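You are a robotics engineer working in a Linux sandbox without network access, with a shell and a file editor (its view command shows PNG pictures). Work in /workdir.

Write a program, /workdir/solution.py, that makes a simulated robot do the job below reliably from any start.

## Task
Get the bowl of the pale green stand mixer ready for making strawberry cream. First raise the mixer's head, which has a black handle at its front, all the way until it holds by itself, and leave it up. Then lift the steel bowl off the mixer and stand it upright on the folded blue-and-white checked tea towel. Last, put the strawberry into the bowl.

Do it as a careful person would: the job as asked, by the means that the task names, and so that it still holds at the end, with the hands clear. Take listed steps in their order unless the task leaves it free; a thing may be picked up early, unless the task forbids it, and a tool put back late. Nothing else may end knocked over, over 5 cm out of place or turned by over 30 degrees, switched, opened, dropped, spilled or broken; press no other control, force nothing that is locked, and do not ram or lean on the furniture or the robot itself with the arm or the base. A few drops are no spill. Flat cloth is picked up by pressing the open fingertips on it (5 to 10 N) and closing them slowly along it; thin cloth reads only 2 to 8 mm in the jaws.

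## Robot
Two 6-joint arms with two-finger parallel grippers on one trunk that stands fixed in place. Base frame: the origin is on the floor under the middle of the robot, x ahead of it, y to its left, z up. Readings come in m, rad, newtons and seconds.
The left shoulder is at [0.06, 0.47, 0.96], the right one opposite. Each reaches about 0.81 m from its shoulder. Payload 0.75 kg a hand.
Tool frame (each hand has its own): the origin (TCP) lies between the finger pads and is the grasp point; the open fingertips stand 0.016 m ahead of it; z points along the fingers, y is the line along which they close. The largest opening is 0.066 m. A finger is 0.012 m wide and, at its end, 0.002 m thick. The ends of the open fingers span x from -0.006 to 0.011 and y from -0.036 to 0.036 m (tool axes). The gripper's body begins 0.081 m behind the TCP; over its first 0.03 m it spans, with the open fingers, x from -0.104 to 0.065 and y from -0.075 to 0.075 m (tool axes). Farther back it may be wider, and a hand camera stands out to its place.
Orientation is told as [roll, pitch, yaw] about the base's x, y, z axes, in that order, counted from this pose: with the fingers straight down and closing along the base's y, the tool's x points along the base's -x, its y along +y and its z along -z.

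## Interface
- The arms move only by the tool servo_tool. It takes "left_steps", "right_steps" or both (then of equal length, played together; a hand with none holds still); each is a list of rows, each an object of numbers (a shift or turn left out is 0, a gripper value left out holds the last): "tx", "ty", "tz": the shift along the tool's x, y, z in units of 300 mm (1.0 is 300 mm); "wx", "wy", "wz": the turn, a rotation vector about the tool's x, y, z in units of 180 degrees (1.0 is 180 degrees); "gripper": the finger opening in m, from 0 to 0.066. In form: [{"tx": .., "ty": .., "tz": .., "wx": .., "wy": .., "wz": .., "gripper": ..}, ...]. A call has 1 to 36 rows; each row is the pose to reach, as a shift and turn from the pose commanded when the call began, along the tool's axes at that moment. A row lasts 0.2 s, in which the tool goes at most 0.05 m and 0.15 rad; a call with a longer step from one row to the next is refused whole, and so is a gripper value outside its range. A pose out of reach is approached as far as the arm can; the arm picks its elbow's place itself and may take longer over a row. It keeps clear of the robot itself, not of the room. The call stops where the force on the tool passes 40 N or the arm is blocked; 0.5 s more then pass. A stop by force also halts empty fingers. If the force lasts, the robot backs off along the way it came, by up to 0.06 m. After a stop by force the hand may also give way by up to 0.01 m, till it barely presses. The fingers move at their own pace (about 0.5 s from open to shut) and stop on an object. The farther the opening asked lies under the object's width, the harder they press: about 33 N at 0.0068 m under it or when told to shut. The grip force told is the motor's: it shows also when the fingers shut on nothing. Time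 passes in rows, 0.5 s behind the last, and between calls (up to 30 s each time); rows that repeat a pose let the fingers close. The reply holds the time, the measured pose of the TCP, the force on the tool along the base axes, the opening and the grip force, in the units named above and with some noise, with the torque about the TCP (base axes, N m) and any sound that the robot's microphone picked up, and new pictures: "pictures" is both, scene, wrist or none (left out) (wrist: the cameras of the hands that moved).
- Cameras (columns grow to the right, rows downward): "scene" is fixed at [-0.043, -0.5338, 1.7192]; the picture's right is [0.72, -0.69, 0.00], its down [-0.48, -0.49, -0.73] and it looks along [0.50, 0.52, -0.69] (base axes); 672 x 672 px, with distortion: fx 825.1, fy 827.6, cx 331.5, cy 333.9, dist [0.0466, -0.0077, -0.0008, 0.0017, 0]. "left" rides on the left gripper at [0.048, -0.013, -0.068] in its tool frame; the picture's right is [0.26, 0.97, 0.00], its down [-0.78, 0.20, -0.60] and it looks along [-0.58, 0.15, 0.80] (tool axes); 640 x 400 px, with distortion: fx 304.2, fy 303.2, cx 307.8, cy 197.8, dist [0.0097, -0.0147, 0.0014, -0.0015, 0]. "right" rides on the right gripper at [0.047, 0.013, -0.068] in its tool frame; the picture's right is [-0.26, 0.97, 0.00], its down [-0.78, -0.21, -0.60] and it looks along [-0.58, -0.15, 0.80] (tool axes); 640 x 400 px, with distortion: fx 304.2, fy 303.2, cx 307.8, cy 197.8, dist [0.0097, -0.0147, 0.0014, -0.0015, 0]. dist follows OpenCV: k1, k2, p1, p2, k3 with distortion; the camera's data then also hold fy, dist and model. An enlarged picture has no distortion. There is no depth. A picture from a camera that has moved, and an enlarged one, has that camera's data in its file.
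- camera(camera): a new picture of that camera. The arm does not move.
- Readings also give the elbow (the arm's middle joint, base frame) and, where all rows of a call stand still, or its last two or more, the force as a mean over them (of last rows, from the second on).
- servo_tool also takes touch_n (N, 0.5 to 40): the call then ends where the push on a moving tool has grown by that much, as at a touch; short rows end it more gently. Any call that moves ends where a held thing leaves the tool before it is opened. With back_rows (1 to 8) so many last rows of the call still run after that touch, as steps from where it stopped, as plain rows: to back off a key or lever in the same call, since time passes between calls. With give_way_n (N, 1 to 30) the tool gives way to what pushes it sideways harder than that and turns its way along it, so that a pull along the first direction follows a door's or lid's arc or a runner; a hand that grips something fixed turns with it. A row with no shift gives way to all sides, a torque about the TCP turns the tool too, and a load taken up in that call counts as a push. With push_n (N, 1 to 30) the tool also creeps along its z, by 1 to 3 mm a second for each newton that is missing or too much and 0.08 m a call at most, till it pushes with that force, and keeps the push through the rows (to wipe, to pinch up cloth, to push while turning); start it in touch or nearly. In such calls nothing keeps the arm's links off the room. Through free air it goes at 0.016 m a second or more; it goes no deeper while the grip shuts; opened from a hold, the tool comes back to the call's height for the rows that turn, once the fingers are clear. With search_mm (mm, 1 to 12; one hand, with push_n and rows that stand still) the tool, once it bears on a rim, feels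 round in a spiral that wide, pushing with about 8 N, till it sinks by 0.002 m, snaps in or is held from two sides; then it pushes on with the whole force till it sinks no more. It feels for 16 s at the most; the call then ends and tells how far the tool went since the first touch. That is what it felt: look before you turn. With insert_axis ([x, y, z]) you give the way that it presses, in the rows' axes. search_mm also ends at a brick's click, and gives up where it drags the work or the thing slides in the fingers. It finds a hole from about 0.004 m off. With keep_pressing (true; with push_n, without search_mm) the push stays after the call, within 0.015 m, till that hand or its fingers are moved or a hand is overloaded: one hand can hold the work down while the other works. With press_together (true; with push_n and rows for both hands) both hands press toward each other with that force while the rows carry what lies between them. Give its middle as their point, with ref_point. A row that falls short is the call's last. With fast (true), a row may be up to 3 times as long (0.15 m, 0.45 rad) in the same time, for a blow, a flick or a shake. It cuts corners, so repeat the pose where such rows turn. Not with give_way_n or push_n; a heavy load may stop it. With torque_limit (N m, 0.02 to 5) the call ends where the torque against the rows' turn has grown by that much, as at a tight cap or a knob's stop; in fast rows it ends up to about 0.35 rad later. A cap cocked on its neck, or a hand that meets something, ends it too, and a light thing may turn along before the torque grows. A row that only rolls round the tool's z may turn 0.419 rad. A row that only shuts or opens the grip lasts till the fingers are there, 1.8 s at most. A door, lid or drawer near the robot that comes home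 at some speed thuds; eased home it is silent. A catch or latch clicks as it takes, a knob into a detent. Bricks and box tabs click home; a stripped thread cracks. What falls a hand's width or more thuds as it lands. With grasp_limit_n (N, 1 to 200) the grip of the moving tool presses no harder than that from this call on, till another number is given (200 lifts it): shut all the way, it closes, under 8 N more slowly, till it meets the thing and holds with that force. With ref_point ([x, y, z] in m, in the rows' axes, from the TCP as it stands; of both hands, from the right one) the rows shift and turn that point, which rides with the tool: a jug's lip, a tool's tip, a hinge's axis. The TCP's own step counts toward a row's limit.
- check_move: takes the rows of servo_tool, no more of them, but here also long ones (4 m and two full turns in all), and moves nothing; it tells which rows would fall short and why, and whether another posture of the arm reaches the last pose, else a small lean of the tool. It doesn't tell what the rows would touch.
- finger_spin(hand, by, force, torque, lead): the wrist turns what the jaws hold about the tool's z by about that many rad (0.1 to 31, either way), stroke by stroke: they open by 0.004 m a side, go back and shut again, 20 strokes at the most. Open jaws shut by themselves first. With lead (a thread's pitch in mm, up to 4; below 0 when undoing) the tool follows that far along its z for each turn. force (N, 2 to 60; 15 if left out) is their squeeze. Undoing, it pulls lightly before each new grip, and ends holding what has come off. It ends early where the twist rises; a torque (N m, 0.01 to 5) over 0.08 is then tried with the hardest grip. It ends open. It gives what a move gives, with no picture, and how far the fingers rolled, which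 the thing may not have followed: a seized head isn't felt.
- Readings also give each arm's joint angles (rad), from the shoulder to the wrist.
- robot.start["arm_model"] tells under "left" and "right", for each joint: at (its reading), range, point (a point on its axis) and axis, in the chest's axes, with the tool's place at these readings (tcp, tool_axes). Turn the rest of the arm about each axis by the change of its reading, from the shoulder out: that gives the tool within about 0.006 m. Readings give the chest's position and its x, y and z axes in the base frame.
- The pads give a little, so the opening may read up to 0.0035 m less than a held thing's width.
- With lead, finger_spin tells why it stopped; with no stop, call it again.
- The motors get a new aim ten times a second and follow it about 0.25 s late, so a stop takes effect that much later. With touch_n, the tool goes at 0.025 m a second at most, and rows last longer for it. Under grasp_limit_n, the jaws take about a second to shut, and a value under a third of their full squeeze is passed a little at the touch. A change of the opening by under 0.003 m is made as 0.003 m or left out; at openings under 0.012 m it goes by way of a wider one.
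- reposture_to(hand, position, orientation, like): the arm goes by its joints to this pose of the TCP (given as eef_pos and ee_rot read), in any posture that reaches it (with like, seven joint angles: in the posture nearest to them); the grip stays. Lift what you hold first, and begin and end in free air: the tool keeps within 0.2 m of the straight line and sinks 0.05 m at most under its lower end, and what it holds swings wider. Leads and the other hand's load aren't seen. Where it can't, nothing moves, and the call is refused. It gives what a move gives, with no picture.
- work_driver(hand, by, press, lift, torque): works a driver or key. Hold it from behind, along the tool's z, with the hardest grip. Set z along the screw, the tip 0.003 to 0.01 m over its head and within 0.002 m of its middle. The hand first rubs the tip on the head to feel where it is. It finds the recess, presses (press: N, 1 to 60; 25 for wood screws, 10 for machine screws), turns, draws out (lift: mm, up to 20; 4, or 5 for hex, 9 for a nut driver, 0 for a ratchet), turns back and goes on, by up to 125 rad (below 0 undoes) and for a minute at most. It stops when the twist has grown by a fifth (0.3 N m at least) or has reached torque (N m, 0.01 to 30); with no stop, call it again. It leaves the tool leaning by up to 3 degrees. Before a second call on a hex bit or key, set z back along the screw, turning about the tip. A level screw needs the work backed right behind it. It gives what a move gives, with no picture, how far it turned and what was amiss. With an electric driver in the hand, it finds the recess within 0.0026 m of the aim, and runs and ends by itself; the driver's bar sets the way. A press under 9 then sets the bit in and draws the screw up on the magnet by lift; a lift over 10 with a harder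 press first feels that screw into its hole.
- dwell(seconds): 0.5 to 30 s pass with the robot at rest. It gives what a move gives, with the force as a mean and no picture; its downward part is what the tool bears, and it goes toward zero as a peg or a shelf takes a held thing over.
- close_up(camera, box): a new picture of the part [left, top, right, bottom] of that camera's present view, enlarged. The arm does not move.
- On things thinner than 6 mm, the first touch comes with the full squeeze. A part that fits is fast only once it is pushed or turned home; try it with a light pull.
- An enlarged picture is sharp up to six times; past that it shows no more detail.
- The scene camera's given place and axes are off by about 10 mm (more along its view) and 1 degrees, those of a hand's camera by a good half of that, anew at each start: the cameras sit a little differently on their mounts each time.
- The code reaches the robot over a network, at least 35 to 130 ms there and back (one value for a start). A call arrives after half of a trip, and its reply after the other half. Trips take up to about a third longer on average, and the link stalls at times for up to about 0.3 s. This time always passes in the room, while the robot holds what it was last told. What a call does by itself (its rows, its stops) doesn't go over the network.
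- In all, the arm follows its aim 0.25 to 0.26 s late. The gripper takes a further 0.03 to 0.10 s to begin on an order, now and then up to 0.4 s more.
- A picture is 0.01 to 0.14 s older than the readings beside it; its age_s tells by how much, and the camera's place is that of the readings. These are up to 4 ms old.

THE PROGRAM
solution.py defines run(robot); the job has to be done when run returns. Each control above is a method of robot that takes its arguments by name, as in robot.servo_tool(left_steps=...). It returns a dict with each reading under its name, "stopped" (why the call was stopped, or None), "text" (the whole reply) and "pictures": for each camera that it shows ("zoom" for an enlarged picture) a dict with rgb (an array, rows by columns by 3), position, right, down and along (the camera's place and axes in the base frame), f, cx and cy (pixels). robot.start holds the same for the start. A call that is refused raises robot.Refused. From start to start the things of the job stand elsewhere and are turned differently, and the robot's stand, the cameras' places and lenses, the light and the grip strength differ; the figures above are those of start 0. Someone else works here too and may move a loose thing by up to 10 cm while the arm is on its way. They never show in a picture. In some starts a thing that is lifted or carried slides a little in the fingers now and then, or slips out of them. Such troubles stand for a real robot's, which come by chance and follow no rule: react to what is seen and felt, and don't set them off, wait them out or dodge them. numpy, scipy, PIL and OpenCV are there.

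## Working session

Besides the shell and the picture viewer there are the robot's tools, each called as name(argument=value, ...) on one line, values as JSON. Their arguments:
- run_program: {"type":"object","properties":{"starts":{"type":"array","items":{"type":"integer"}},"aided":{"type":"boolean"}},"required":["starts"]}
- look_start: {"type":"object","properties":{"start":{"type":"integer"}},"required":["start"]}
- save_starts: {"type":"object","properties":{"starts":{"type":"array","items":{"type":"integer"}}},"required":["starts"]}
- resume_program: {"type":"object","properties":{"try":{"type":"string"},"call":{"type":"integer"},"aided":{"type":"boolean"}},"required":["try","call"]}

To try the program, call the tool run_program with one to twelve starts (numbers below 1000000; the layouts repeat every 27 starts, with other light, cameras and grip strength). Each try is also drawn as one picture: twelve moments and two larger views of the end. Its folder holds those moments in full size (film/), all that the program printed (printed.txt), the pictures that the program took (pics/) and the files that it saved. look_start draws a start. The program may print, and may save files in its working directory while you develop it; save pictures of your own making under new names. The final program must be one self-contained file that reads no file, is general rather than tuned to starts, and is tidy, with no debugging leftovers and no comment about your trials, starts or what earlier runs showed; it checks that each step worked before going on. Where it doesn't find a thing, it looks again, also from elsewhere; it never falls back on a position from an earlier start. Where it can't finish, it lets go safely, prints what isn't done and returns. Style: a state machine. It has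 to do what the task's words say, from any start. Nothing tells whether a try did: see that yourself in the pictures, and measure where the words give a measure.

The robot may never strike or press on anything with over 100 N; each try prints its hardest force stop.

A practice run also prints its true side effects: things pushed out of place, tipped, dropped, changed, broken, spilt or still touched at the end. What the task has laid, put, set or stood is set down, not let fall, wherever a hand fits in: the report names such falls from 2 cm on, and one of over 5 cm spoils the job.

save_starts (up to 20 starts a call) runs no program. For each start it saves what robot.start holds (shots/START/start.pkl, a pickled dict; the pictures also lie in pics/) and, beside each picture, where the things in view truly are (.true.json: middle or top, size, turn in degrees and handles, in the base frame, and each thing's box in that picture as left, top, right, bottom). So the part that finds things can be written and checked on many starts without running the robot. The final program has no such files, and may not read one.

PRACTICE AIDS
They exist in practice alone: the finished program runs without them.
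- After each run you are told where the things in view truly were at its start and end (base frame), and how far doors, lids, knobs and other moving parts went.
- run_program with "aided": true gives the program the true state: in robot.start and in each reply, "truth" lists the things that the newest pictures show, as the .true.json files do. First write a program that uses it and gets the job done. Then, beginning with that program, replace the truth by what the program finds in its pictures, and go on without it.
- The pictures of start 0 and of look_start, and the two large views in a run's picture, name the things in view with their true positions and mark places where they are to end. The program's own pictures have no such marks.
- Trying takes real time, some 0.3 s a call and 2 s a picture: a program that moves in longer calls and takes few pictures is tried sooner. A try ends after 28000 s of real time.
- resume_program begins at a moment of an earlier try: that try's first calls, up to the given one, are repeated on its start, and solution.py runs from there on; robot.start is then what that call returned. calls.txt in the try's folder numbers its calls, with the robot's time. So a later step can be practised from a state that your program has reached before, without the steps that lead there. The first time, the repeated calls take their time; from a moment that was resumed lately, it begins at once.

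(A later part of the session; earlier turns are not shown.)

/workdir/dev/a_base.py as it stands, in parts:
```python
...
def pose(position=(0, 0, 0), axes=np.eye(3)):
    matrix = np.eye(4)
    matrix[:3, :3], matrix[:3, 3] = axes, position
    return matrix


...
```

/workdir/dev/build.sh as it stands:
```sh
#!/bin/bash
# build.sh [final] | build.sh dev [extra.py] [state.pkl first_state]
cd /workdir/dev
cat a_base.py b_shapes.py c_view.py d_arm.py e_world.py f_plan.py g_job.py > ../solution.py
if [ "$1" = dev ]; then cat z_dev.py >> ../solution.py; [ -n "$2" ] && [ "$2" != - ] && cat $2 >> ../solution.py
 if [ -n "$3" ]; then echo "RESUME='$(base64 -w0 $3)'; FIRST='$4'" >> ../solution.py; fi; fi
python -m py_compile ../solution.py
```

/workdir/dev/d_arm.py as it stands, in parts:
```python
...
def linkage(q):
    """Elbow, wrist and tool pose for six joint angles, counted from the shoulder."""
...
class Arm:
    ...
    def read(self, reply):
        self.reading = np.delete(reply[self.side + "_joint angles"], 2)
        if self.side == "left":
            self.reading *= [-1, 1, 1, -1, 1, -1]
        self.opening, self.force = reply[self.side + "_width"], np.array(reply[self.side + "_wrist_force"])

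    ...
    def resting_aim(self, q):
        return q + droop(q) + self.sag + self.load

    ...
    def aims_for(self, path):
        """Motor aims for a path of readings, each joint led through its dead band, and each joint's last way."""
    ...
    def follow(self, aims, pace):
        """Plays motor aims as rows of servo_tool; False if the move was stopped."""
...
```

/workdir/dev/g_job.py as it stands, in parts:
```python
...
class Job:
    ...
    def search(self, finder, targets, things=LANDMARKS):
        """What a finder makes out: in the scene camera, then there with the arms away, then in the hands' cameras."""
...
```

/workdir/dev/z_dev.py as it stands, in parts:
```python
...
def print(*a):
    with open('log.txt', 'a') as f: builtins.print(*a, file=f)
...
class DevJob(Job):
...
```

```bash
cd /workdir/dev; cat z_dev.py util.py p4.py; cat ../s3.sh ../s2.sh ../v.sh; ls ../runs | tail -12
```

```text
# ================= dev only
import pickle, base64, time as _time, traceback
np.set_printoptions(suppress=True, linewidth=220)
RESUME = None
import builtins
def print(*a):
    with open('log.txt', 'a') as f: builtins.print(*a, file=f)
class Spy:
    def __init__(s, robot): s.r = robot; s.start = robot.start; s.Refused = robot.Refused; s.n = 0; s.truth = {}; s.note(robot.start); s.job = None
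    def note(s, r):
        for t in r.get('truth') or []: s.truth[t['name']] = t
    def __getattr__(s, name):
        def call(**kw):
            r = getattr(s.r, name)(**kw); s.n += 1; s.note(r); s.last = r
            if name == 'servo_tool':
                k = 'left' if 'left_steps' in kw else 'right'
                ex = [l.replace('the force on the tool passed its limit at 40 N (the readings are from after the stop)', 'FORCE').replace('; the commanded pose is now the measured one', '').replace(' (left hand)', '').replace(' (right hand)', '')[:150] for l in r['text'].split('\n') if l and not l.startswith(('t:', 'left_', 'right_', 'chest', 'right joints', 'left joints', 'stops so'))]
                s.line = f"   #{s.n} t={r['t']:.0f} {k[0]} rows={len(kw[k+'_steps'])} F={r[k+'_wrist_force']} w={r[k+'_width']} g={r[k+'_grasp_force']}" + (f' {ex}' if ex else '')
            return r
        return call
_command = Arm.command
def command(self, rows, **o):
    r = _command(self, rows, **o); print(self.robot.line, 'p', (self.tool[:3, 3]*1e3).round().astype(int), 'q', self.joints.round(2)); return r
def torques(arm, r):
    q = arm.reading; T = linkage(q)[2]
    J = np.column_stack([gap(T, linkage(q + d)[2]) for d in np.eye(6)*1e-5])*1e5
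    return -J.T @ np.r_[r[arm.side + '_wrist_force'], r[arm.side + '_moment']]
_follow = Arm.follow
VERBOSE = False
def follow(self, aims, pace):
    ok = _follow(self, aims, pace)
    if VERBOSE: print('      lead', ((self.aim - self.reading)*1e3).round().astype(int))
    return ok
Arm.follow = follow
Arm.command = command
LAST = [None]; STOP_AT = None
_efit = Estimate.fit
def efit(s, *a):
    r = _efit(s, *a); LAST[0] = r[0]; return r
Estimate.fit = efit
def traced(name, fmt):
    f = globals()[name]
    def g(*a):
        r = f(*a); print('*', name, None if r is None else fmt(r)); return r
    globals()[name] = g
mm = lambda v: (np.asarray(v)*1e3).round().astype(int)
traced('find_head', lambda a: round(a/DEG, 1)); traced('find_towel', lambda t: (mm(t[:2, 3]), round(azimuth(t[:3, 0])/DEG))); traced('find_berry', mm)
traced('fit_bowl', lambda b: f'mid {mm(placed(b, [0, 0, -.075]))} foot {mm(placed(b, [0, 0, -.15]))} tilt {np.arccos(min(b[2, 2], 1))/DEG:.1f}')
_rg = Planner.rim_grip
def rg(s):
    g, q, goal = _rg(s); print('* rim_grip', g.arm.side, round(g.bearing/DEG), round(g.tilt/DEG), g.flip, round(g.lean/DEG), mm(goal[:3, 3]), round(azimuth(goal[:3, 0])/DEG)); return g, q, goal
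Planner.rim_grip = rg
_bg = Planner.berry_grip
def bg(s):
    g, q = _bg(s); print('* berry_grip', g.arm.side, 'tilt', round(np.arccos(-g.axes[2, 2])/DEG), 'goal', mm(g.goal[:3, 3]), round(np.arccos(-g.goal[2, 2])/DEG), q.round(1), g.above.round(1)); return g, q
Planner.berry_grip = bg
_sh = World.set_head
class DevJob(Job):
    def push_handle(s, *a):
        Job.push_handle(s, *a); print('from', round(s.world.angle/DEG, 1))
    def true_mixer(s):
        T = s.robot.truth
        if 'stand mixer head' not in T: return None
        H = T['stand mixer head']; return pose(H['pivot'], about_z(azimuth(np.cross(UP, H['axis']))))
    def draw(s, picture, view, outl, tag=''):
        im = (255*(picture['rgb'][..., ::-1]/255.)**.75).astype(np.uint8).copy()
        im[view.hidden > 0] = im[view.hidden > 0]*0.85+[30, 0, 0]
        for name, (cue, rows) in outl.items():
            if len(rows):
                for p in view.project(rows[view.shows(rows[:, 0]), 0]): cv2.circle(im, tuple((p*8).astype(int)), 9, {'green': (0, 0, 255), 'dark': (0, 255, 255), 'any': (0, 255, 0), 'blue': (255, 0, 255)}[cue], -1, cv2.LINE_AA, 3)
        cv2.putText(im, f'{s.robot.n} {tag}', (4, 16), 0, 0.6, (0, 255, 255), 2); cv2.imwrite(f'fit_{s.robot.n:03d}.jpg', im)
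    def picture(s, name):
        s.pic = Job.picture(s, name); return s.pic
    def look(s, name, things=LANDMARKS):
        before = {k: a.tool for k, a in s.arms.items()}
        view, ok = Job.look(s, name, things); f = LAST[0]; M = s.true_mixer()
        d = gap(before[name], s.arms[name].tool) if name != 'scene' else f.x
        print(f'  look#{s.robot.n}', name, ok, ' '.join(f'{k}:{f.found[k]}/{f.tried[k]}' for k in f.found), 'shift', (d[:3]*1e3).round(1), np.degrees(d[3:]).round(1), '|z|', norm(f.z).round(1), '' if M is None else 'mixer err '+str((gap(M, inv(s.estimate.base))*1e3).round()[[0, 1, 2, 5]]))
        s.draw(s.pic, f.view, f.outlines(f.view), name); return view, ok
    def true(s):
        T, M = s.robot.truth, s.true_mixer()
        if M is None: return ''
        out = f"head {T['stand mixer head']['now']}"
        if 'mixer bowl' in T:
            b = T['mixer bowl']; yaw = b['yaw']*DEG - azimuth(M[:3, 0]); c = placed(inv(M), b['centre']) - 0.0185*heading(yaw)
            out += f" bowl {(c*1e3).round().astype(int)} tilt {b['tilt']} yaw {(yaw/DEG - 90 + 180) % 360 - 180:.0f} foot {b['foot_top_z'][0]}"
        for k in ('folded tea towel', 'hulled strawberry'):
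            if k in T: out += f" {k.split()[-1]} {(placed(inv(M), T[k]['centre'])*1e3).round().astype(int)}"
        return out
    def move_bowl(s, way, tolerance):
        Job.move_bowl(s, way, tolerance); print('* moved', s.true(), 'nominal', (s.hold.bowl()[:3, 3]*1e3).round(), 'load', (s.hold.arm.load*1e3).round())
    def let_go(s):
        print('* let go', s.true()); Job.let_go(s)
    def dump(s, name):
        D = dict(est={k: getattr(s.estimate, k) for k in ('x', 'cover', 'mixer', 'base')}, world=(s.world.angle, s.world.bowl, s.world.towel, s.world.berry), truth=s.robot.truth, n=s.robot.n,
                 arms={k: {n: v for n, v in a.__dict__.items() if n not in ('robot', 'estimate')} for k, a in s.arms.items()},
                 job={k: v for k, v in s.__dict__.items() if isinstance(v, (int, float, str, bool, list, dict, set, np.ndarray)) and k not in ('arms', 'pic')})
        if isinstance(getattr(s, 'hold', None), (RimGrip, HandleGrip, BerryGrip)): D['hold'] = (type(s.hold).__name__, s.hold.arm.side, {k: v for k, v in s.hold.__dict__.items() if k != 'arm'})
        pickle.dump(D, open(f'state_{s.robot.n:03d}_{name}.pkl', 'wb'))
    def perform(s, state):
        T = s.robot.truth
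        print(f'== {state.__name__} call {s.robot.n} cpu {_time.process_time():.0f}', s.true()); s.dump(state.__name__)
        if state.__name__ == STOP_AT: return None
        return state()
def restore(spy):
    D = pickle.loads(base64.b64decode(RESUME)); s = object.__new__(DevJob); s.robot = spy; s.estimate = Estimate(); s.estimate.__dict__.update(D['est']); s.world = World(); s.__dict__.update(D['job'])
    s.world.set_head(D['world'][0]); s.world.set_bowl(D['world'][1]); s.world.towel, s.world.berry = D['world'][2:]; s.arms = {}; spy.truth = {**D['truth'], **spy.truth}; spy.n = D['n']
    for k, v in D['arms'].items(): a = s.arms[k] = object.__new__(Arm); a.__dict__.update(v); a.robot, a.estimate = spy, s.estimate
    s.hold = None
    if 'hold' in D: s.hold = object.__new__(globals()[D['hold'][0]]); s.hold.__dict__.update(D['hold'][2]); s.hold.arm = s.arms[D['hold'][1]]
    for a in s.arms.values():
        if not hasattr(a, 'straight'): a.straight = STRAIGHT_ELBOW; a.sag = a.sag - droop(a.reading)
        a.__dict__.setdefault('least_opening', 0.0); a.__dict__.setdefault('oriented', a.side == D.get('hold', (0, 0))[1])
    [a.read(spy.start) for a in s.arms.values()]; s.planner = Planner(s.world, s.arms); return s
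def run(robot):
    spy = Spy(robot); job = restore(spy) if RESUME else DevJob(spy)
    try: job.run(getattr(job, FIRST) if RESUME else job.find_mixer)
    except Exception: print(traceback.format_exc())
    job.dump('end')
import json,pickle,glob,sys,time
for f in ('a_base.py','b_shapes.py','c_view.py','d_arm.py','e_world.py','f_plan.py','g_job.py'): exec(compile(open('/workdir/dev/'+f).read(),f,'exec'))
np.set_printoptions(suppress=True,linewidth=200)
def pic(png):
    d=json.load(open(png[:-3]+'json')); d['rgb']=cv2.imread(png)[...,::-1].copy(); return d
def truth_of(s):
    T={x['name']:x for x in json.load(open(f'/workdir/shots/{s if s<40 else s%27}/pics/000_scene.true.json'))['things']}
    return T,pose(T['stand mixer head']['pivot'],about_z(np.radians(T['mixer bowl']['yaw']-90)))
def overlay(d,view,outl,extra=None):
    im=(255*(d['rgb'][...,::-1]/255.)**.75).astype(np.uint8).copy()
    im[view.hidden>0]=im[view.hidden>0]*0.7+[60,0,0]
    for name,(cue,rows) in outl.items():
        if len(rows):
            for p in view.project(rows[view.shows(rows[:,0]),0]): cv2.circle(im,tuple((p*8).astype(int)),9,{'green':(0,0,255),'dark':(0,255,255),'any':(0,255,0),'blue':(255,0,255),'red':(255,255,0)}[cue],-1,cv2.LINE_AA,3)
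    if extra: cv2.putText(im,extra,(4,16),0,0.5,(0,255,255))
    return im
def sheet(ims,cols,w,out='/tmp/a.png'):
    ims=[cv2.resize(i,(w,int(i.shape[0]*w/i.shape[1])),interpolation=cv2.INTER_AREA) for i in ims]; h=max(i.shape[0] for i in ims)
    M=np.zeros((h*((len(ims)+cols-1)//cols),w*cols,3),np.uint8)
    for k,i in enumerate(ims): M[h*(k//cols):h*(k//cols)+i.shape[0],w*(k%cols):w*(k%cols+1)]=i
    cv2.imwrite(out,M)
class Fake:
    class Refused(Exception): pass
    def __init__(s,n): s.start=pickle.load(open(f'/workdir/shots/{n}/start.pkl','rb'))
def load(run, state):
    D = pickle.load(open(sorted(glob.glob(f'/workdir/runs/{run}/state_*{state}.pkl'))[-1], 'rb')); s = object.__new__(Job); s.estimate = Estimate(); s.estimate.__dict__.update(D['est']); s.world = World(); s.__dict__.update(D['job'])
    s.world.set_head(D['world'][0]); s.world.set_bowl(D['world'][1]); s.world.towel, s.world.berry = D['world'][2:]; s.arms = {}; s.truth = D['truth']
    for k, v in D['arms'].items(): a = s.arms[k] = object.__new__(Arm); a.__dict__.update(v); a.estimate = s.estimate; a.straight = STRAIGHT_ELBOW
    if 'hold' in D: s.hold = object.__new__(globals()[D['hold'][0]]); s.hold.__dict__.update(D['hold'][2]); s.hold.arm = s.arms[D['hold'][1]]
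    s.planner = Planner(s.world, s.arms); return s
from util import *
def setup(n):
    job = Job(Fake(n)); T, M = truth_of(n); job.estimate.guess_mixer(M); job.world.set_head(47.5*DEG)
    job.world.towel = pose(placed(inv(M), T['folded tea towel']['centre'])*FLAT + UP*TABLE); job.world.berry = placed(inv(M), T['hulled strawberry']['centre'])
    return job
if __name__ == '__main__':
  for n in (0, 1, 2, 3, 6, 11):
    job = setup(n); P = job.planner; t = time.time()
    g, q, goal = P.rim_grip()
    if g is None: print(n, 'none', time.time()-t); continue
    print(n, g.arm.side, 'b', round(g.bearing/DEG), 't', round(g.tilt/DEG), g.flip, 'lean', round(g.lean/DEG), 'goal', ((goal[:3, 3]-job.world.towel[:3, 3])[:2]*1e3).round(), round(azimuth(goal[:3, 0])/DEG), 'over', round(overreach(g.arm, g.tool(job.world.bowl))*1e3), round(overreach(g.arm, g.tool(goal))*1e3), 'entry', round(P.rim_entry(g)*1e3), 'carry', round(1e3*P.carrying(g, goal, g.arm.trace(g.way_in(job.world.bowl), q)[-1])[0]), q.round(1), round(time.time()-t, 1))
    job.world.set_bowl(goal)
    for arm in job.arms.values():
        t = time.time(); d = sorted(P.berry_drops(arm), key=lambda o: o[0]); t1 = time.time()-t
        for c, tool, q in d[:2]: print('    drop', arm.side, round(c*1e3), ((tool[:3, 3]-goal[:3, 3])*1e3).round(), 'tilt', round(np.arccos(-tool[2, 2])/DEG), round(overreach(arm, tool)*1e3), 'room', round(P.hand_room(tool, .05)*1e3), q.round(1), len(d), round(t1, 1))
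        t = time.time(); d = sorted(P.berry_picks(arm, job.world.berry), key=lambda o: o[0])
        for c, axes, q in d[:1]: print('    pick', arm.side, round(c*1e3), (job.world.berry*1e3).round(), 'tilt', round(np.arccos(-axes[2, 2])/DEG), q.round(1), len(d), round(time.time()-t, 1))
#!/bin/bash
# events only (no single calls), from a state on
sed -n "/== ${2:-find_mixer}/,\$p" /workdir/runs/$1/log.txt | grep -vE '^ +#[0-9]+ t=|^from|lead' | sed -E 's/np\.[a-z0-9]+//g; s/array//g; s/ +/ /g' | cut -c1-${3:-190}
#!/bin/bash
/workdir/show.sh $1 ${2:-170} | sed -E "s/\['stopped in row ([0-9]+): FORCE'\]/STOP\1/" | paste -sd' ' | sed -E 's/ +(#|==|look#|Trouble|Done|Not done|\*)/\n\1/g; s/ +/ /g; s/([0-9]\.[0-9]{3})[0-9]{5,}/\1/g'
#!/bin/bash
# v.sh [run] cols width: montage of fits + last film frame
cd /workdir; r=${1:-$(ls runs | tail -1)}; rm -f /tmp/a.png; python mont.py /tmp/a.png ${2:-3} ${3:-500} $(ls runs/$r/fit* 2>/dev/null | tail -${4:-7}) runs/$r/film/11* $(ls runs/$r/pics/*scene.png 2>/dev/null| tail -1)
024_start15
025_start1
025_start15
025_start3
025_start6
026_start15
027_start0
027_start11
027_start3
027_start7
028_start0
029_start3
```

```bash
cd /workdir; grep -n "out of reach" runs/*/log.txt | cut -c1-330 | head -20; grep -n -B3 -A6 "out of reach" runs/027_start3/log.txt | cut -c1-300 | head -30; grep -n "reach" runs/027_start3/calls.txt | cut -c1-600 | head
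```

```text
runs/027_start11/log.txt:217:   #114 t=281 r rows=36 F=[4.2, 0.9, -2.9] w=0.066 g=0.1 ["right hand out of reach, approached as far as the arm can: row 17 (row 17: the arm can't take that pose from this posture; short by 0.006 m and 0.035 "] p [ 242 -137  273] q [ 0.72  0.29  1.24 -1.1  -0.04 -1.13]
runs/027_start11/log.txt:218:   #115 t=282 r rows=10 F=[3.6, 0.2, -2.9] w=0.066 g=0.1 ["right hand out of reach, approached as far as the arm can: row 1 (row 1: the arm can't take that pose from this posture; short by 0.02 m and 0.087 rad"] p [ 243 -134  275] q [ 0.72  0.29  1.23 -1.06 -0.03 -1.16]
runs/027_start3/log.txt:75:   #41 t=66 r rows=22 F=[0.2, -1.1, -7.7] w=0.0655 g=0.1 ["right hand out of reach, approached as far as the arm can: row 7 (row 7: the arm can't take that pose from this posture; short by 0.008 m and 0.017 ra"] p [ 267 -233  292] q [ 1.    0.03  1.53 -0.18 -0.03 -1.69]
72-* find_towel (array([  89, -219]), 0)
73-== grasp_bowl call 40 cpu 6 head 48.7 bowl [ 205    0 -116] tilt 0 yaw 0 foot 0.79 towel [  86 -220 -224] strawberry [ 354 -120 -214]
74-* rim_grip right 15 -50 1 0 [  89 -219  -66] 30
75:   #41 t=66 r rows=22 F=[0.2, -1.1, -7.7] w=0.0655 g=0.1 ["right hand out of reach, approached as far as the arm can: row 7 (row 7: the arm can't take that pose from this posture; short by 0.008 m and 0.017 ra"] p [ 267 -233  292] q [ 1.    0.03  1.53 -0.18 -0.03 -1.69]
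76-Trouble: the right arm refused a move: row 1 steps farther than a row can; nothing moved.
77-== recover call 41 cpu 12 head 48.7 bowl [ 205    0 -116] tilt 0 yaw 0 foot 0.79 towel [  86 -220 -224] strawberry [ 354 -120 -214]
78-== check_bowl call 41 cpu 12 head 48.7 bowl [ 205    0 -116] tilt 0 yaw 0 foot 0.79 towel [  86 -220 -224] strawberry [ 354 -120 -214]
79-  look#42 scene True head:141/162 handle:38/40 foot:14/23 shift [-0.1  1.5 -0.6] [-0.1  0.   0. ] |z| 0.3 mixer err [-6.  7. -5. 12.]
80-* find_towel (array([  89, -219]), 0)
81-  look#43 scene True head:143/162 handle:38/40 foot:17/24 shift [-0.1  0.8 -0.2] [-0.  0.  0.] |z| 0.2 mixer err [-6.  7. -5. 11.]
```

```bash
cd /workdir; ./s3.sh 027_start11 grasp_bowl 200 | head -60; grep -n "refused" runs/027_start11/log.txt | head -3 | cut -c1-400
```

```text
== grasp_bowl call 46 cpu 5 head 48.8 bowl [ 205 0 -116] tilt 0 yaw 0 foot 0.79 towel [ 86 -220 -224] strawberry [ 382 -148 -214]
* rim_grip right 285 50 -1 0 [ 112 -215 -66] 30
 look#48 right True rim:20/23 foot:13/17 shift [-1.6 0.9 2.2] [ 0.2 0.4 -0.2] |z| 0.6 mixer err [11. -1. 1. -9.]
== carry_bowl call 52 cpu 7 head 48.8 bowl [ 216 -4 -115] tilt 2 yaw -6 foot 0.789 towel [ 86 -220 -224] strawberry [ 382 -148 -214]
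* moved head 48.9 bowl [ 224 -18 -114] tilt 9 yaw -8 foot 0.771 towel [ 86 -220 -224] strawberry [ 382 -148 -214] nominal [206. -5. -25.] load [ 2. -61. 0. 5. 8. -24.]
Trouble: the right arm was stopped.
== recover call 64 cpu 7 head 49.0 bowl [ 216 -62 -114] tilt 11 yaw -1 foot 0.771 towel [ 86 -220 -224] strawberry [ 382 -148 -214]
== stand_bowl call 64 cpu 7 head 49.0 bowl [ 216 -62 -114] tilt 11 yaw -1 foot 0.771 towel [ 86 -220 -224] strawberry [ 382 -148 -214]
* let go head 49.0 bowl [ 209 -52 -115] tilt 2 yaw 3 foot 0.785 towel [ 86 -220 -224] strawberry [ 382 -148 -214]
== check_bowl call 70 cpu 7 head 49.0 bowl [ 207 -50 -116] tilt 0 yaw 3 foot 0.791 towel [ 86 -220 -224] strawberry [ 382 -148 -214]
 look#71 scene True head:130/138 handle:34/40 foot:19/25 shift [-0.1 0.7 -0.1] [-0. 0. -0.1] |z| 0.4 mixer err [10. -1. 1. -8.]
* find_towel (([ 83, -220]), 0)
 look#72 scene True head:130/138 handle:34/40 foot:19/25 shift [-0. 0.5 -0.1] [-0. 0. -0.1] |z| 0.3 mixer err [10. -0. 1. -7.]
* fit_bowl mid [ 208 -50 -117] foot [ 208 -50 -192] tilt 0.1
* find_towel (([ 83, -220]), 0)
== grasp_bowl call 72 cpu 8 head 49.0 bowl [ 207 -50 -116] tilt 0 yaw 3 foot 0.791 towel [ 86 -220 -224] strawberry [ 382 -148 -214]
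* rim_grip right 285 50 -1 0 [ 114 -214 -66] 21
 look#74 right True rim:19/22 foot:7/9 shift [-0.5 -0.6 0.5] [ 0. 0. -0.] |z| 0.4 mixer err [10. -1. 0. -7.]
== carry_bowl call 78 cpu 9 head 49.0 bowl [ 214 -52 -114] tilt 4 yaw -1 foot 0.782 towel [ 86 -220 -224] strawberry [ 382 -148 -214]
* moved head 49.0 bowl [ 217 -64 -109] tilt 11 yaw -3 foot 0.774 towel [ 86 -220 -224] strawberry [ 382 -148 -214] nominal [207. -49. -10.] load [ -0. -22. -6. -12. 6. -14.]
* moved head 49.0 bowl [ 129 -223 -113] tilt 10 yaw 13 foot 0.772 towel [ 86 -220 -224] strawberry [ 382 -148 -214] nominal [ 114. -214. -15.] load [ -5. -16. -17. 12. 1. -31.]
== aim_bowl call 86 cpu 9 head 49.0 bowl [ 129 -223 -113] tilt 10 yaw 13 foot 0.772 towel [ 86 -220 -224] strawberry [ 382 -148 -214]
 look#87 scene True head:131/138 handle:34/40 foot:13/20 shift [-0.2 0.6 0. ] [-0. 0. -0.1] |z| 0.3 mixer err [10. -0. 1. -6.]
* fit_bowl mid [ 127 -223 -108] foot [ 129 -236 -182] tilt 10.3
* find_towel (([ 83, -220]), 0)
* moved head 49.0 bowl [ 118 -214 -120] tilt 0 yaw 28 foot 0.786 towel [ 86 -220 -224] strawberry [ 382 -148 -214] nominal [ 118. -215. -44.] load [ -2. -23. 14. 7. 15. -26.]
== stand_bowl call 95 cpu 9 head 49.0 bowl [ 118 -214 -120] tilt 0 yaw 28 foot 0.786 towel [ 86 -220 -224] strawberry [ 382 -148 -214]
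* let go head 49.0 bowl [ 117 -216 -139] tilt 2 yaw 27 foot 0.764 towel [ 86 -220 -224] strawberry [ 382 -148 -214]
== check_bowl call 103 cpu 10 head 49.0 bowl [ 117 -214 -140] tilt 0 yaw 28 foot 0.767 towel [ 86 -220 -224] strawberry [ 382 -148 -214]
 look#104 scene True head:131/138 handle:34/40 foot:14/19 shift [0. 0.5 0. ] [-0. 0. -0.] |z| 0.2 mixer err [10. -0. 1. -5.]
* fit_bowl mid [ 117 -213 -141] foot [ 117 -212 -216] tilt 0.3
* find_towel (([ 83, -220]), 0)
== check_berry call 104 cpu 10 head 49.0 bowl [ 117 -214 -140] tilt 0 yaw 28 foot 0.767 towel [ 86 -220 -224] strawberry [ 382 -148 -214]
 look#105 scene True head:131/138 handle:34/40 rim:83/88 foot:14/19 shift [ 0.2 0.6 -0. ] [-0. 0. -0.] |z| 0.2 mixer err [10. 0. 1. -5.]
* find_berry [ 377 -153 -215]
== grasp_berry call 105 cpu 10 head 49.0 bowl [ 117 -214 -140] tilt 0 yaw 28 foot 0.767 towel [ 86 -220 -224] strawberry [ 382 -148 -214]
Trouble: no hand can take the strawberry to the bowl.
== recover call 105 cpu 12 head 49.0 bowl [ 117 -214 -140] tilt 0 yaw 28 foot 0.767 towel [ 86 -220 -224] strawberry [ 382 -148 -214]
== check_berry call 105 cpu 12 head 49.0 bowl [ 117 -214 -140] tilt 0 yaw 28 foot 0.767 towel [ 86 -220 -224] strawberry [ 382 -148 -214]
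 look#106 scene True head:130/138 handle:34/40 rim:83/88 foot:14/19 shift [0.1 0.4 0.1] [-0. 0. -0.] |z| 0.2 mixer err [10. 0. 1. -5.]
* find_berry [ 377 -153 -215]
== grasp_berry call 106 cpu 12 head 49.0 bowl [ 117 -214 -140] tilt 0 yaw 28 foot 0.767 towel [ 86 -220 -224] strawberry [ 382 -148 -214]
Trouble: no hand can take the strawberry to the bowl.
== recover call 106 cpu 14 head 49.0 bowl [ 117 -214 -140] tilt 0 yaw 28 foot 0.767 towel [ 86 -220 -224] strawberry [ 382 -148 -214]
== check_berry call 106 cpu 14 head 49.0 bowl [ 117 -214 -140] tilt 0 yaw 28 foot 0.767 towel [ 86 -220 -224] strawberry [ 382 -148 -214]
 look#107 scene True head:132/138 handle:34/40 rim:83/88 foot:14/19 shift [0.1 0.4 0. ] [-0. 0. -0.] |z| 0.1 mixer err [10. 1. 1. -5.]
* find_berry [ 377 -153 -215]
== grasp_berry call 107 cpu 14 head 49.0 bowl [ 117 -214 -140] tilt 0 yaw 28 foot 0.767 towel [ 86 -220 -224] strawberry [ 382 -148 -214]
Trouble: no hand can take the strawberry to the bowl.
== recover call 107 cpu 16 head 49.0 bowl [ 117 -214 -140] tilt 0 yaw 28 foot 0.767 towel [ 86 -220 -224] strawberry [ 382 -148 -214]
== check_berry call 107 cpu 16 head 49.0 bowl [ 117 -214 -140] tilt 0 yaw 28 foot 0.767 towel [ 86 -220 -224] strawberry [ 382 -148 -214]
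 look#108 scene True head:131/138 handle:35/40 rim:83/88 foot:14/19 shift [0.1 0.3 0.1] [-0. 0. -0.] |z| 0.1 mixer err [10. 1. 1. -5.]
* find_berry [ 377 -153 -215]
== grasp_berry call 108 cpu 16 head 49.0 bowl [ 117 -214 -140] tilt 0 yaw 28 foot 0.767 towel [ 86 -220 -224] strawberry [ 382 -148 -214]
Trouble: no hand can take the strawberry to the bowl.
== recover call 108 cpu 18 head 49.0 bowl [ 117 -214 -140] tilt 0 yaw 28 foot 0.767 towel [ 86 -220 -224] strawberry [ 382 -148 -214]
== check_berry call 108 cpu 18 head 49.0 bowl [ 117 -214 -140] tilt 0 yaw 28 foot 0.767 towel [ 86 -220 -224] strawberry [ 382 -148 -214]
 look#109 scene True head:132/138 handle:34/40 rim:83/88 foot:14/19 shift [0.1 0.2 0.1] [-0. 0. -0.] |z| 0.1 mixer err [10. 1. 1. -4.]
* find_berry [ 377 -153 -215]
== grasp_berry call 109 cpu 18 head 49.0 bowl [ 117 -214 -140] tilt 0 yaw 28 foot 0.767 towel [ 86 -220 -224] strawberry [ 382 -148 -214]
219:Trouble: the right arm refused a move: row 1 steps farther than a row can; nothing moved.
```

```bash
cd /workdir; grep -l reposture dev/*.py *.py 2>/dev/null; grep -n "Rotation" dev/[a-g]_*.py | head; grep -l reposture runs/*/calls.txt | head; grep -h reposture runs/*/calls.txt | cut -c1-260 | head -5; grep -n -A8 "reposture" dev/kin.py dev/e1.py | cut -c1-260 | head -40
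```

```text
dev/x3.py
dev/a_base.py:7:from scipy.spatial.transform import Rotation
dev/a_base.py:22:    """Rotation matrix of a rotation vector."""
runs/016_start1/calls.txt
22 33.5 s reposture_to
```

```bash
cd /workdir; for r in 027_start0 027_start3 027_start7 027_start11; do echo $r; grep -E '^ +#[0-9]+ t=|^==' runs/$r/log.txt | python3 -c "
import sys,re
st=None;out=[]
last={}
for l in sys.stdin:
    if l.startswith('=='): st=l.split()[1]; continue
    m=re.search(r'q \[(.*)\]',l); q=[float(x) for x in m.group(1).split()]; side=l.split()[2]
    if side in last and last[side]*q[4]<0 or abs(q[4])<0.2: out.append(f'{st}:{l.split()[0]}:{last.get(side)}->{q[4]}')
    last[side]=q[4]
print(' '.join(out)[:900])
"; done; cat dev/x7.py dev/x8.py
```

```text
027_start0
grasp_handle:#8:0.2->0.18 grasp_handle:#9:0.18->0.17 grasp_handle:#10:0.17->0.16 raise_head:#11:0.16->0.19 raise_head:#12:0.19->0.19 raise_head:#13:0.19->0.19 raise_head:#14:0.19->0.19 raise_head:#15:0.19->0.18 raise_head:#16:0.18->0.16 raise_head:#17:0.16->0.14 raise_head:#18:0.14->0.11 raise_head:#19:0.11->0.04 raise_head:#20:0.04->-0.04 raise_head:#21:-0.04->-0.1 raise_head:#22:-0.1->-0.15 raise_head:#38:-0.24->-0.16 grasp_bowl:#46:-0.52->1.2
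027_start3
grasp_handle:#5:0.23->0.16 grasp_handle:#7:0.16->0.16 grasp_handle:#8:0.16->0.13 grasp_handle:#9:0.13->0.1 grasp_handle:#10:0.1->0.09 raise_head:#11:0.09->0.1 raise_head:#12:0.1->0.11 raise_head:#13:0.11->0.1 raise_head:#14:0.1->0.09 raise_head:#15:0.09->0.08 raise_head:#16:0.08->0.05 raise_head:#17:0.05->-0.0 raise_head:#18:-0.0->-0.07 raise_head:#19:-0.07->-0.15 grasp_bowl:#41:-0.63->-0.03
027_start7
grasp_bowl:#64:0.84->-0.57 grasp_berry:#86:-0.75->0.76
027_start11
grasp_handle:#11:0.2->0.19 raise_head:#17:0.2->0.17 raise_head:#18:0.17->0.15 raise_head:#19:0.15->0.09 raise_head:#20:0.09->0.02 raise_head:#21:0.02->-0.04 raise_head:#22:-0.04->-0.09 raise_head:#23:-0.09->-0.14 raise_head:#24:-0.14->-0.18 raise_head:#36:-0.2->-0.16 raise_head:#37:-0.16->-0.16 raise_head:#38:-0.16->-0.17 raise_head:#39:-0.17->-0.15 finish:#114:-0.76->-0.04 finish:#115:-0.04->-0.03
def find_mixer(self):
    arm = self.arms['right']; cam = camera_pose(self.robot.start['pictures']['scene'])
    for k, axis in enumerate((1, 0)):
        best = []
        for d, u, v, roll, s in itertools.product((0.5, 0.6, 0.7), (-0.2, 0, 0.2), (-0.25, -0.1, 0.1), range(0, 360, 20), (1, -1)):
            ray = unit(cam[:3, :3] @ [u, v, 1]); base = tool_axes(ray, UP) @ about_z(roll*DEG); z = base[:, 0]
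            axes = tool_axes(z, s*ray) if axis == 1 else tool_axes(z, np.cross(z, s*ray))
            tool = pose(cam[:3, 3] + d*ray + 0.09*z, axes)
            if tool[2, 3] < 1.2 or tool[0, 3] > 0.45: continue
            for q in arm.postures(tool):
                if q[2] > 1.1: best.append((travel(q, arm.joints) + 5*d, q))
        q = min(best, key=lambda o: o[0])[1]; arm.play([q]); p = self.picture('scene')
        pickle.dump((p, arm.tool, arm.opening), open(f'hand{k}.pkl', 'wb'))
    arm.play([arm.rest])
DevJob.find_mixer = find_mixer
def probe(self):
    grip, start, self.goal = self.planner.rim_grip(); arm = grip.arm
    way = self.planner.route(arm, start); print(arm.joints.round(2), [w.round(2) for w in way])
    arm.play(way); print([l for l in self.robot.last['text'].split('\n') if 'reach' in l or 'command' in l or 'row' in l], self.robot.last['stopped'])
    r = self.robot.servo_tool(right_steps=[{}]*3); arm.read(r); print(arm.reading.round(3), (arm.tool[:3, 3]*1e3).round())
DevJob.probe = probe
```

```bash
cd /workdir/dev; cat x3.py; cat > x9.py <<'EOF'
def jump_to(arm, aim):
    tool = pose(arm.shoulder) @ linkage(aim)[2]
    like = np.insert(aim * ([-1, 1, 1, -1, 1, -1] if arm.side == 'left' else 1), 2, 0.0)
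    angles = Rotation.from_matrix(tool[:3, :3] * [-1, 1, -1]).as_euler("xyz")
    t0 = arm.robot.last['t']
    try: r = arm.robot.reposture_to(hand=arm.side, position=tool[:3, 3].tolist(), orientation=angles.tolist(), like=like.tolist())
    except arm.robot.Refused as e: print('REFUSED', e); return
    arm.read(r); arm.aim = aim; print('jump', round(r['t']-t0, 1), 's', r['stopped'], 'aim', aim.round(3), 'lead', ((aim - arm.reading)*1e3).round(), [l for l in r['text'].split('\n') if l and not l.startswith(('t:', 'left_', 'right_', 'chest', 'right joints', 'left joints'))])
def find_mixer(self):
    rng = np.random.default_rng(1); self.robot.last = self.robot.start
    for side in ('right', 'left'):
        arm = self.arms[side]; n = 0
        for k in range(10):
            q = np.array([rng.uniform(-.3, .3), rng.uniform(-.6, -.3), rng.uniform(1.3, 1.6), rng.uniform(-1.2, 1.2), (-1)**(k+1)*rng.uniform(0.3, .8), rng.uniform(-1.5, 1.5)])
            aims, way = arm.aims_for([arm.reading, q])
            arm.follow(aims, 1.0); txt = self.robot.last['text']
            print('lead', ((arm.aim - arm.reading)*1e3).round())
            if 'out of reach' in txt:
                print([l for l in txt.split('\n') if 'reach' in l or 'command' in l])
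                a = arm.resting_aim(arm.reading); a[4] = 0.15*np.sign(q[4]); jump_to(arm, a)
                aims, way = arm.aims_for([arm.reading, q]); arm.follow(aims, 1.0); print('then lead', ((arm.aim - arm.reading)*1e3).round())
        jump_to(arm, arm.aim.copy())
        q = arm.aim.copy(); q[4] *= -1; q[0] += .2; q[3] -= .5; jump_to(arm, q)
        jump_to(arm, arm.rest.copy())
DevJob.find_mixer = find_mixer
EOF
./build.sh dev x9.py
```

```text
def raise_head(self):
    grip, arm = self.hold, self.hold.arm
    a0 = arm.aim.copy(); a1 = a0 + [0, -0.06, -0.02, 0.02, 0, 0]
    for k in range(3):
        for a in (a1, a0): arm.follow(list(np.linspace(arm.aim, a, 20)), 0.4)
    arm.grip(0.03); arm.grip(0.03); print(arm.aim - arm.reading)
    r = self.robot.last
    r2 = self.robot.check_move(left_steps=[{'tx': 0.0}]); print(r2['text'])
    r2 = self.robot.reposture_to(hand='left', position=r['left_eef_pos'], orientation=r['left_ee_rot']); print(r['text']); print(r2['text'])
    return None
DevJob.raise_head = raise_head
```

run_program(starts=[3], aided=true)

```text
start 3: the program ran to its end; ended at 91 s after 26 calls; force stops 0; side effects: mixer head was not taken as far as it goes; picture: runs/030_start3/film.png
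truly, at the start (base frame, m): stand mixer head middle [0.637, -0.056, 1.036], turned to -0.0 degrees (shut 0.0, open 50.0); mixer bowl middle [0.593, -0.126, 0.866], turned -45.0 degrees; folded tea towel middle [0.509, 0.127, 0.758], turned -45.0 degrees; hulled strawberry middle [0.39, -0.134, 0.768], turned 94.0 degrees
truly, at the end (base frame, m): stand mixer head middle [0.637, -0.056, 1.036], turned to -0.0 degrees (shut 0.0, open 50.0); mixer bowl middle [0.593, -0.126, 0.866], turned -45.0 degrees; folded tea towel middle [0.509, 0.127, 0.758], turned -45.0 degrees; hulled strawberry middle [0.39, -0.134, 0.768], turned 94.0 degrees
truly, parts that move: stand mixer head turns from 0 (shut) to 50 (open) degrees: -0 at the start, -0 to -0 on the way, -0 at the end
```

```bash
cd /workdir; cut -c1-420 runs/030_start3/log.txt | sed -E 's/ F=\[[^]]*\] w=[0-9.]+ g=[0-9.]+//; s/ +/ /g'
```

```text
== find_mixer call 0 cpu 0 head -0.0 bowl [ 205 0 -116] tilt 0 yaw 0 foot 0.79 towel [ 86 -220 -224] strawberry [ 354 -120 -214]
 #1 t=6 r rows=25 p [ 419 -543 1545] q [ 0.01 -0.3 1.34 1.08 -0.46 -0.24]
lead [ -4. -1. -1. -0. -10. 4.]
 #2 t=10 r rows=20 p [ 406 -514 1457] q [ 0.21 -0.47 1.46 -1.13 0.68 0.11]
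lead [ -6. -18. 12. -6. -5. 7.]
 #3 t=13 r rows=10 p [ 392 -494 1571] q [-0.1 -0.36 1.4 -0.11 -0.37 -0.3 ]
lead [ -7. 6. -10. 4. -10. 6.]
 #4 t=16 r rows=15 p [ 399 -584 1421] q [-0.18 -0.51 1.53 -0.52 0.54 1.44]
lead [ 1. -18. 4. -8. 4. 7.]
 #5 t=19 r rows=11 p [ 382 -337 1545] q [ 0.28 -0.37 1.45 -0.58 -0.37 1.44]
lead [ 2. 1. 7. 40. -23. -35.]
 #6 t=22 r rows=12 p [ 380 -397 1450] q [ 0.01 -0.56 1.49 0.67 0.6 1.24]
lead [ -2. -15. 4. -3. 6. 8.]
 #7 t=28 r rows=22 p [ 364 -452 1554] q [-0.29 -0.43 1.44 -1.06 -0.63 1.07]
lead [ 9. 2. -3. 8. 0. -15.]
 #8 t=31 r rows=14 p [ 423 -447 1399] q [ 0.06 -0.51 1.55 0.01 0.56 0.76]
lead [ -0. -20. 17. 12. -6. -3.]
 #9 t=34 r rows=12 p [ 416 -597 1512] q [-0.22 -0.35 1.5 0.67 -0.39 0.93]
lead [ 4. 0. -3. 18. -18. -22.]
 #10 t=37 r rows=13 p [ 384 -427 1417] q [-0.19 -0.57 1.55 0.86 0.75 -0.07]
lead [ 8. -14. 15. 11. -12. -21.]
jump 0.7 s None aim [-0.182 -0.581 1.568 0.87 0.737 -0.087] lead [ 1. -14. 1. 3. -3. -0.] []
jump 2.5 s None aim [ 0.018 -0.581 1.568 0.37 -0.737 -0.087] lead [ 4. -10. -3. 3. -7. -14.] []
jump 3.7 s None aim [-0.002 -0.335 1.585 0.002 1.901 0.002] lead [ 3. 0. -14. -5. 6. 2.] []
 #14 t=50 l rows=28 p [ 213 380 1613] q [-0.16 -0.59 1.48 0.52 -0.71 -0.63]
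lead [ 22. -13. 4. 13. -19. -30.]
 #15 t=54 l rows=16 p [ 457 465 1432] q [-0.18 -0.41 1.55 1.12 0.37 -0.06]
lead [ 2. 8. 3. -5. 6. 6.]
 #16 t=58 l rows=17 p [ 304 642 1540] q [ 0.24 -0.48 1.49 -1.15 -0.64 1.26]
lead [ -3. -2. -17. 6. -11. 2.]
 #17 t=63 l rows=21 p [ 485 480 1345] q [ 0.2 -0.33 1.5 -0.61 0.69 -0.86]
lead [-2. 4. 10. 3. -3. -4.]
 #18 t=67 l rows=13 p [ 286 590 1563] q [ 0.22 -0.58 1.56 -0.82 -0.48 -0.56]
lead [-23. -8. 4. 9. -23. 15.]
 #19 t=69 l rows=9 p [ 355 428 1530] q [ 0.12 -0.54 1.42 -1.18 0.44 -0.25]
lead [-12. 7. -5. -13. -6. 20.]
 #20 t=73 l rows=17 p [ 309 346 1593] q [-0.24 -0.41 1.41 0.54 -0.62 -0.19]
lead [ 5. 8. -1. 6. -13. -11.]
 #21 t=78 l rows=19 p [ 463 520 1362] q [ 0.22 -0.4 1.54 -0.37 0.58 -0.93]
lead [ 3. 1. 9. -15. -7. 16.]
 #22 t=82 l rows=16 p [ 267 613 1597] q [ 0.32 -0.52 1.37 -1.06 -0.42 0.8 ]
lead [-18. -15. 0. 29. -21. -4.]
 #23 t=84 l rows=11 p [ 381 485 1459] q [ 0.1 -0.55 1.41 -0.14 0.64 -0.17]
lead [ 15. -17. 16. -42. -4. 34.]
jump 0.8 s None aim [ 0.116 -0.565 1.424 -0.187 0.631 -0.135] lead [ 6. -17. 5. -18. -6. 13.] []
jump 2.2 s None aim [ 0.316 -0.565 1.424 -0.687 -0.631 -0.135] lead [ -2. -12. -2. 6. -4. -2.] []
jump 3.7 s None aim [ 0.002 -0.335 1.585 -0. 1.901 0.003] lead [-1. -2. 2. 2. 2. 0.] []
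```

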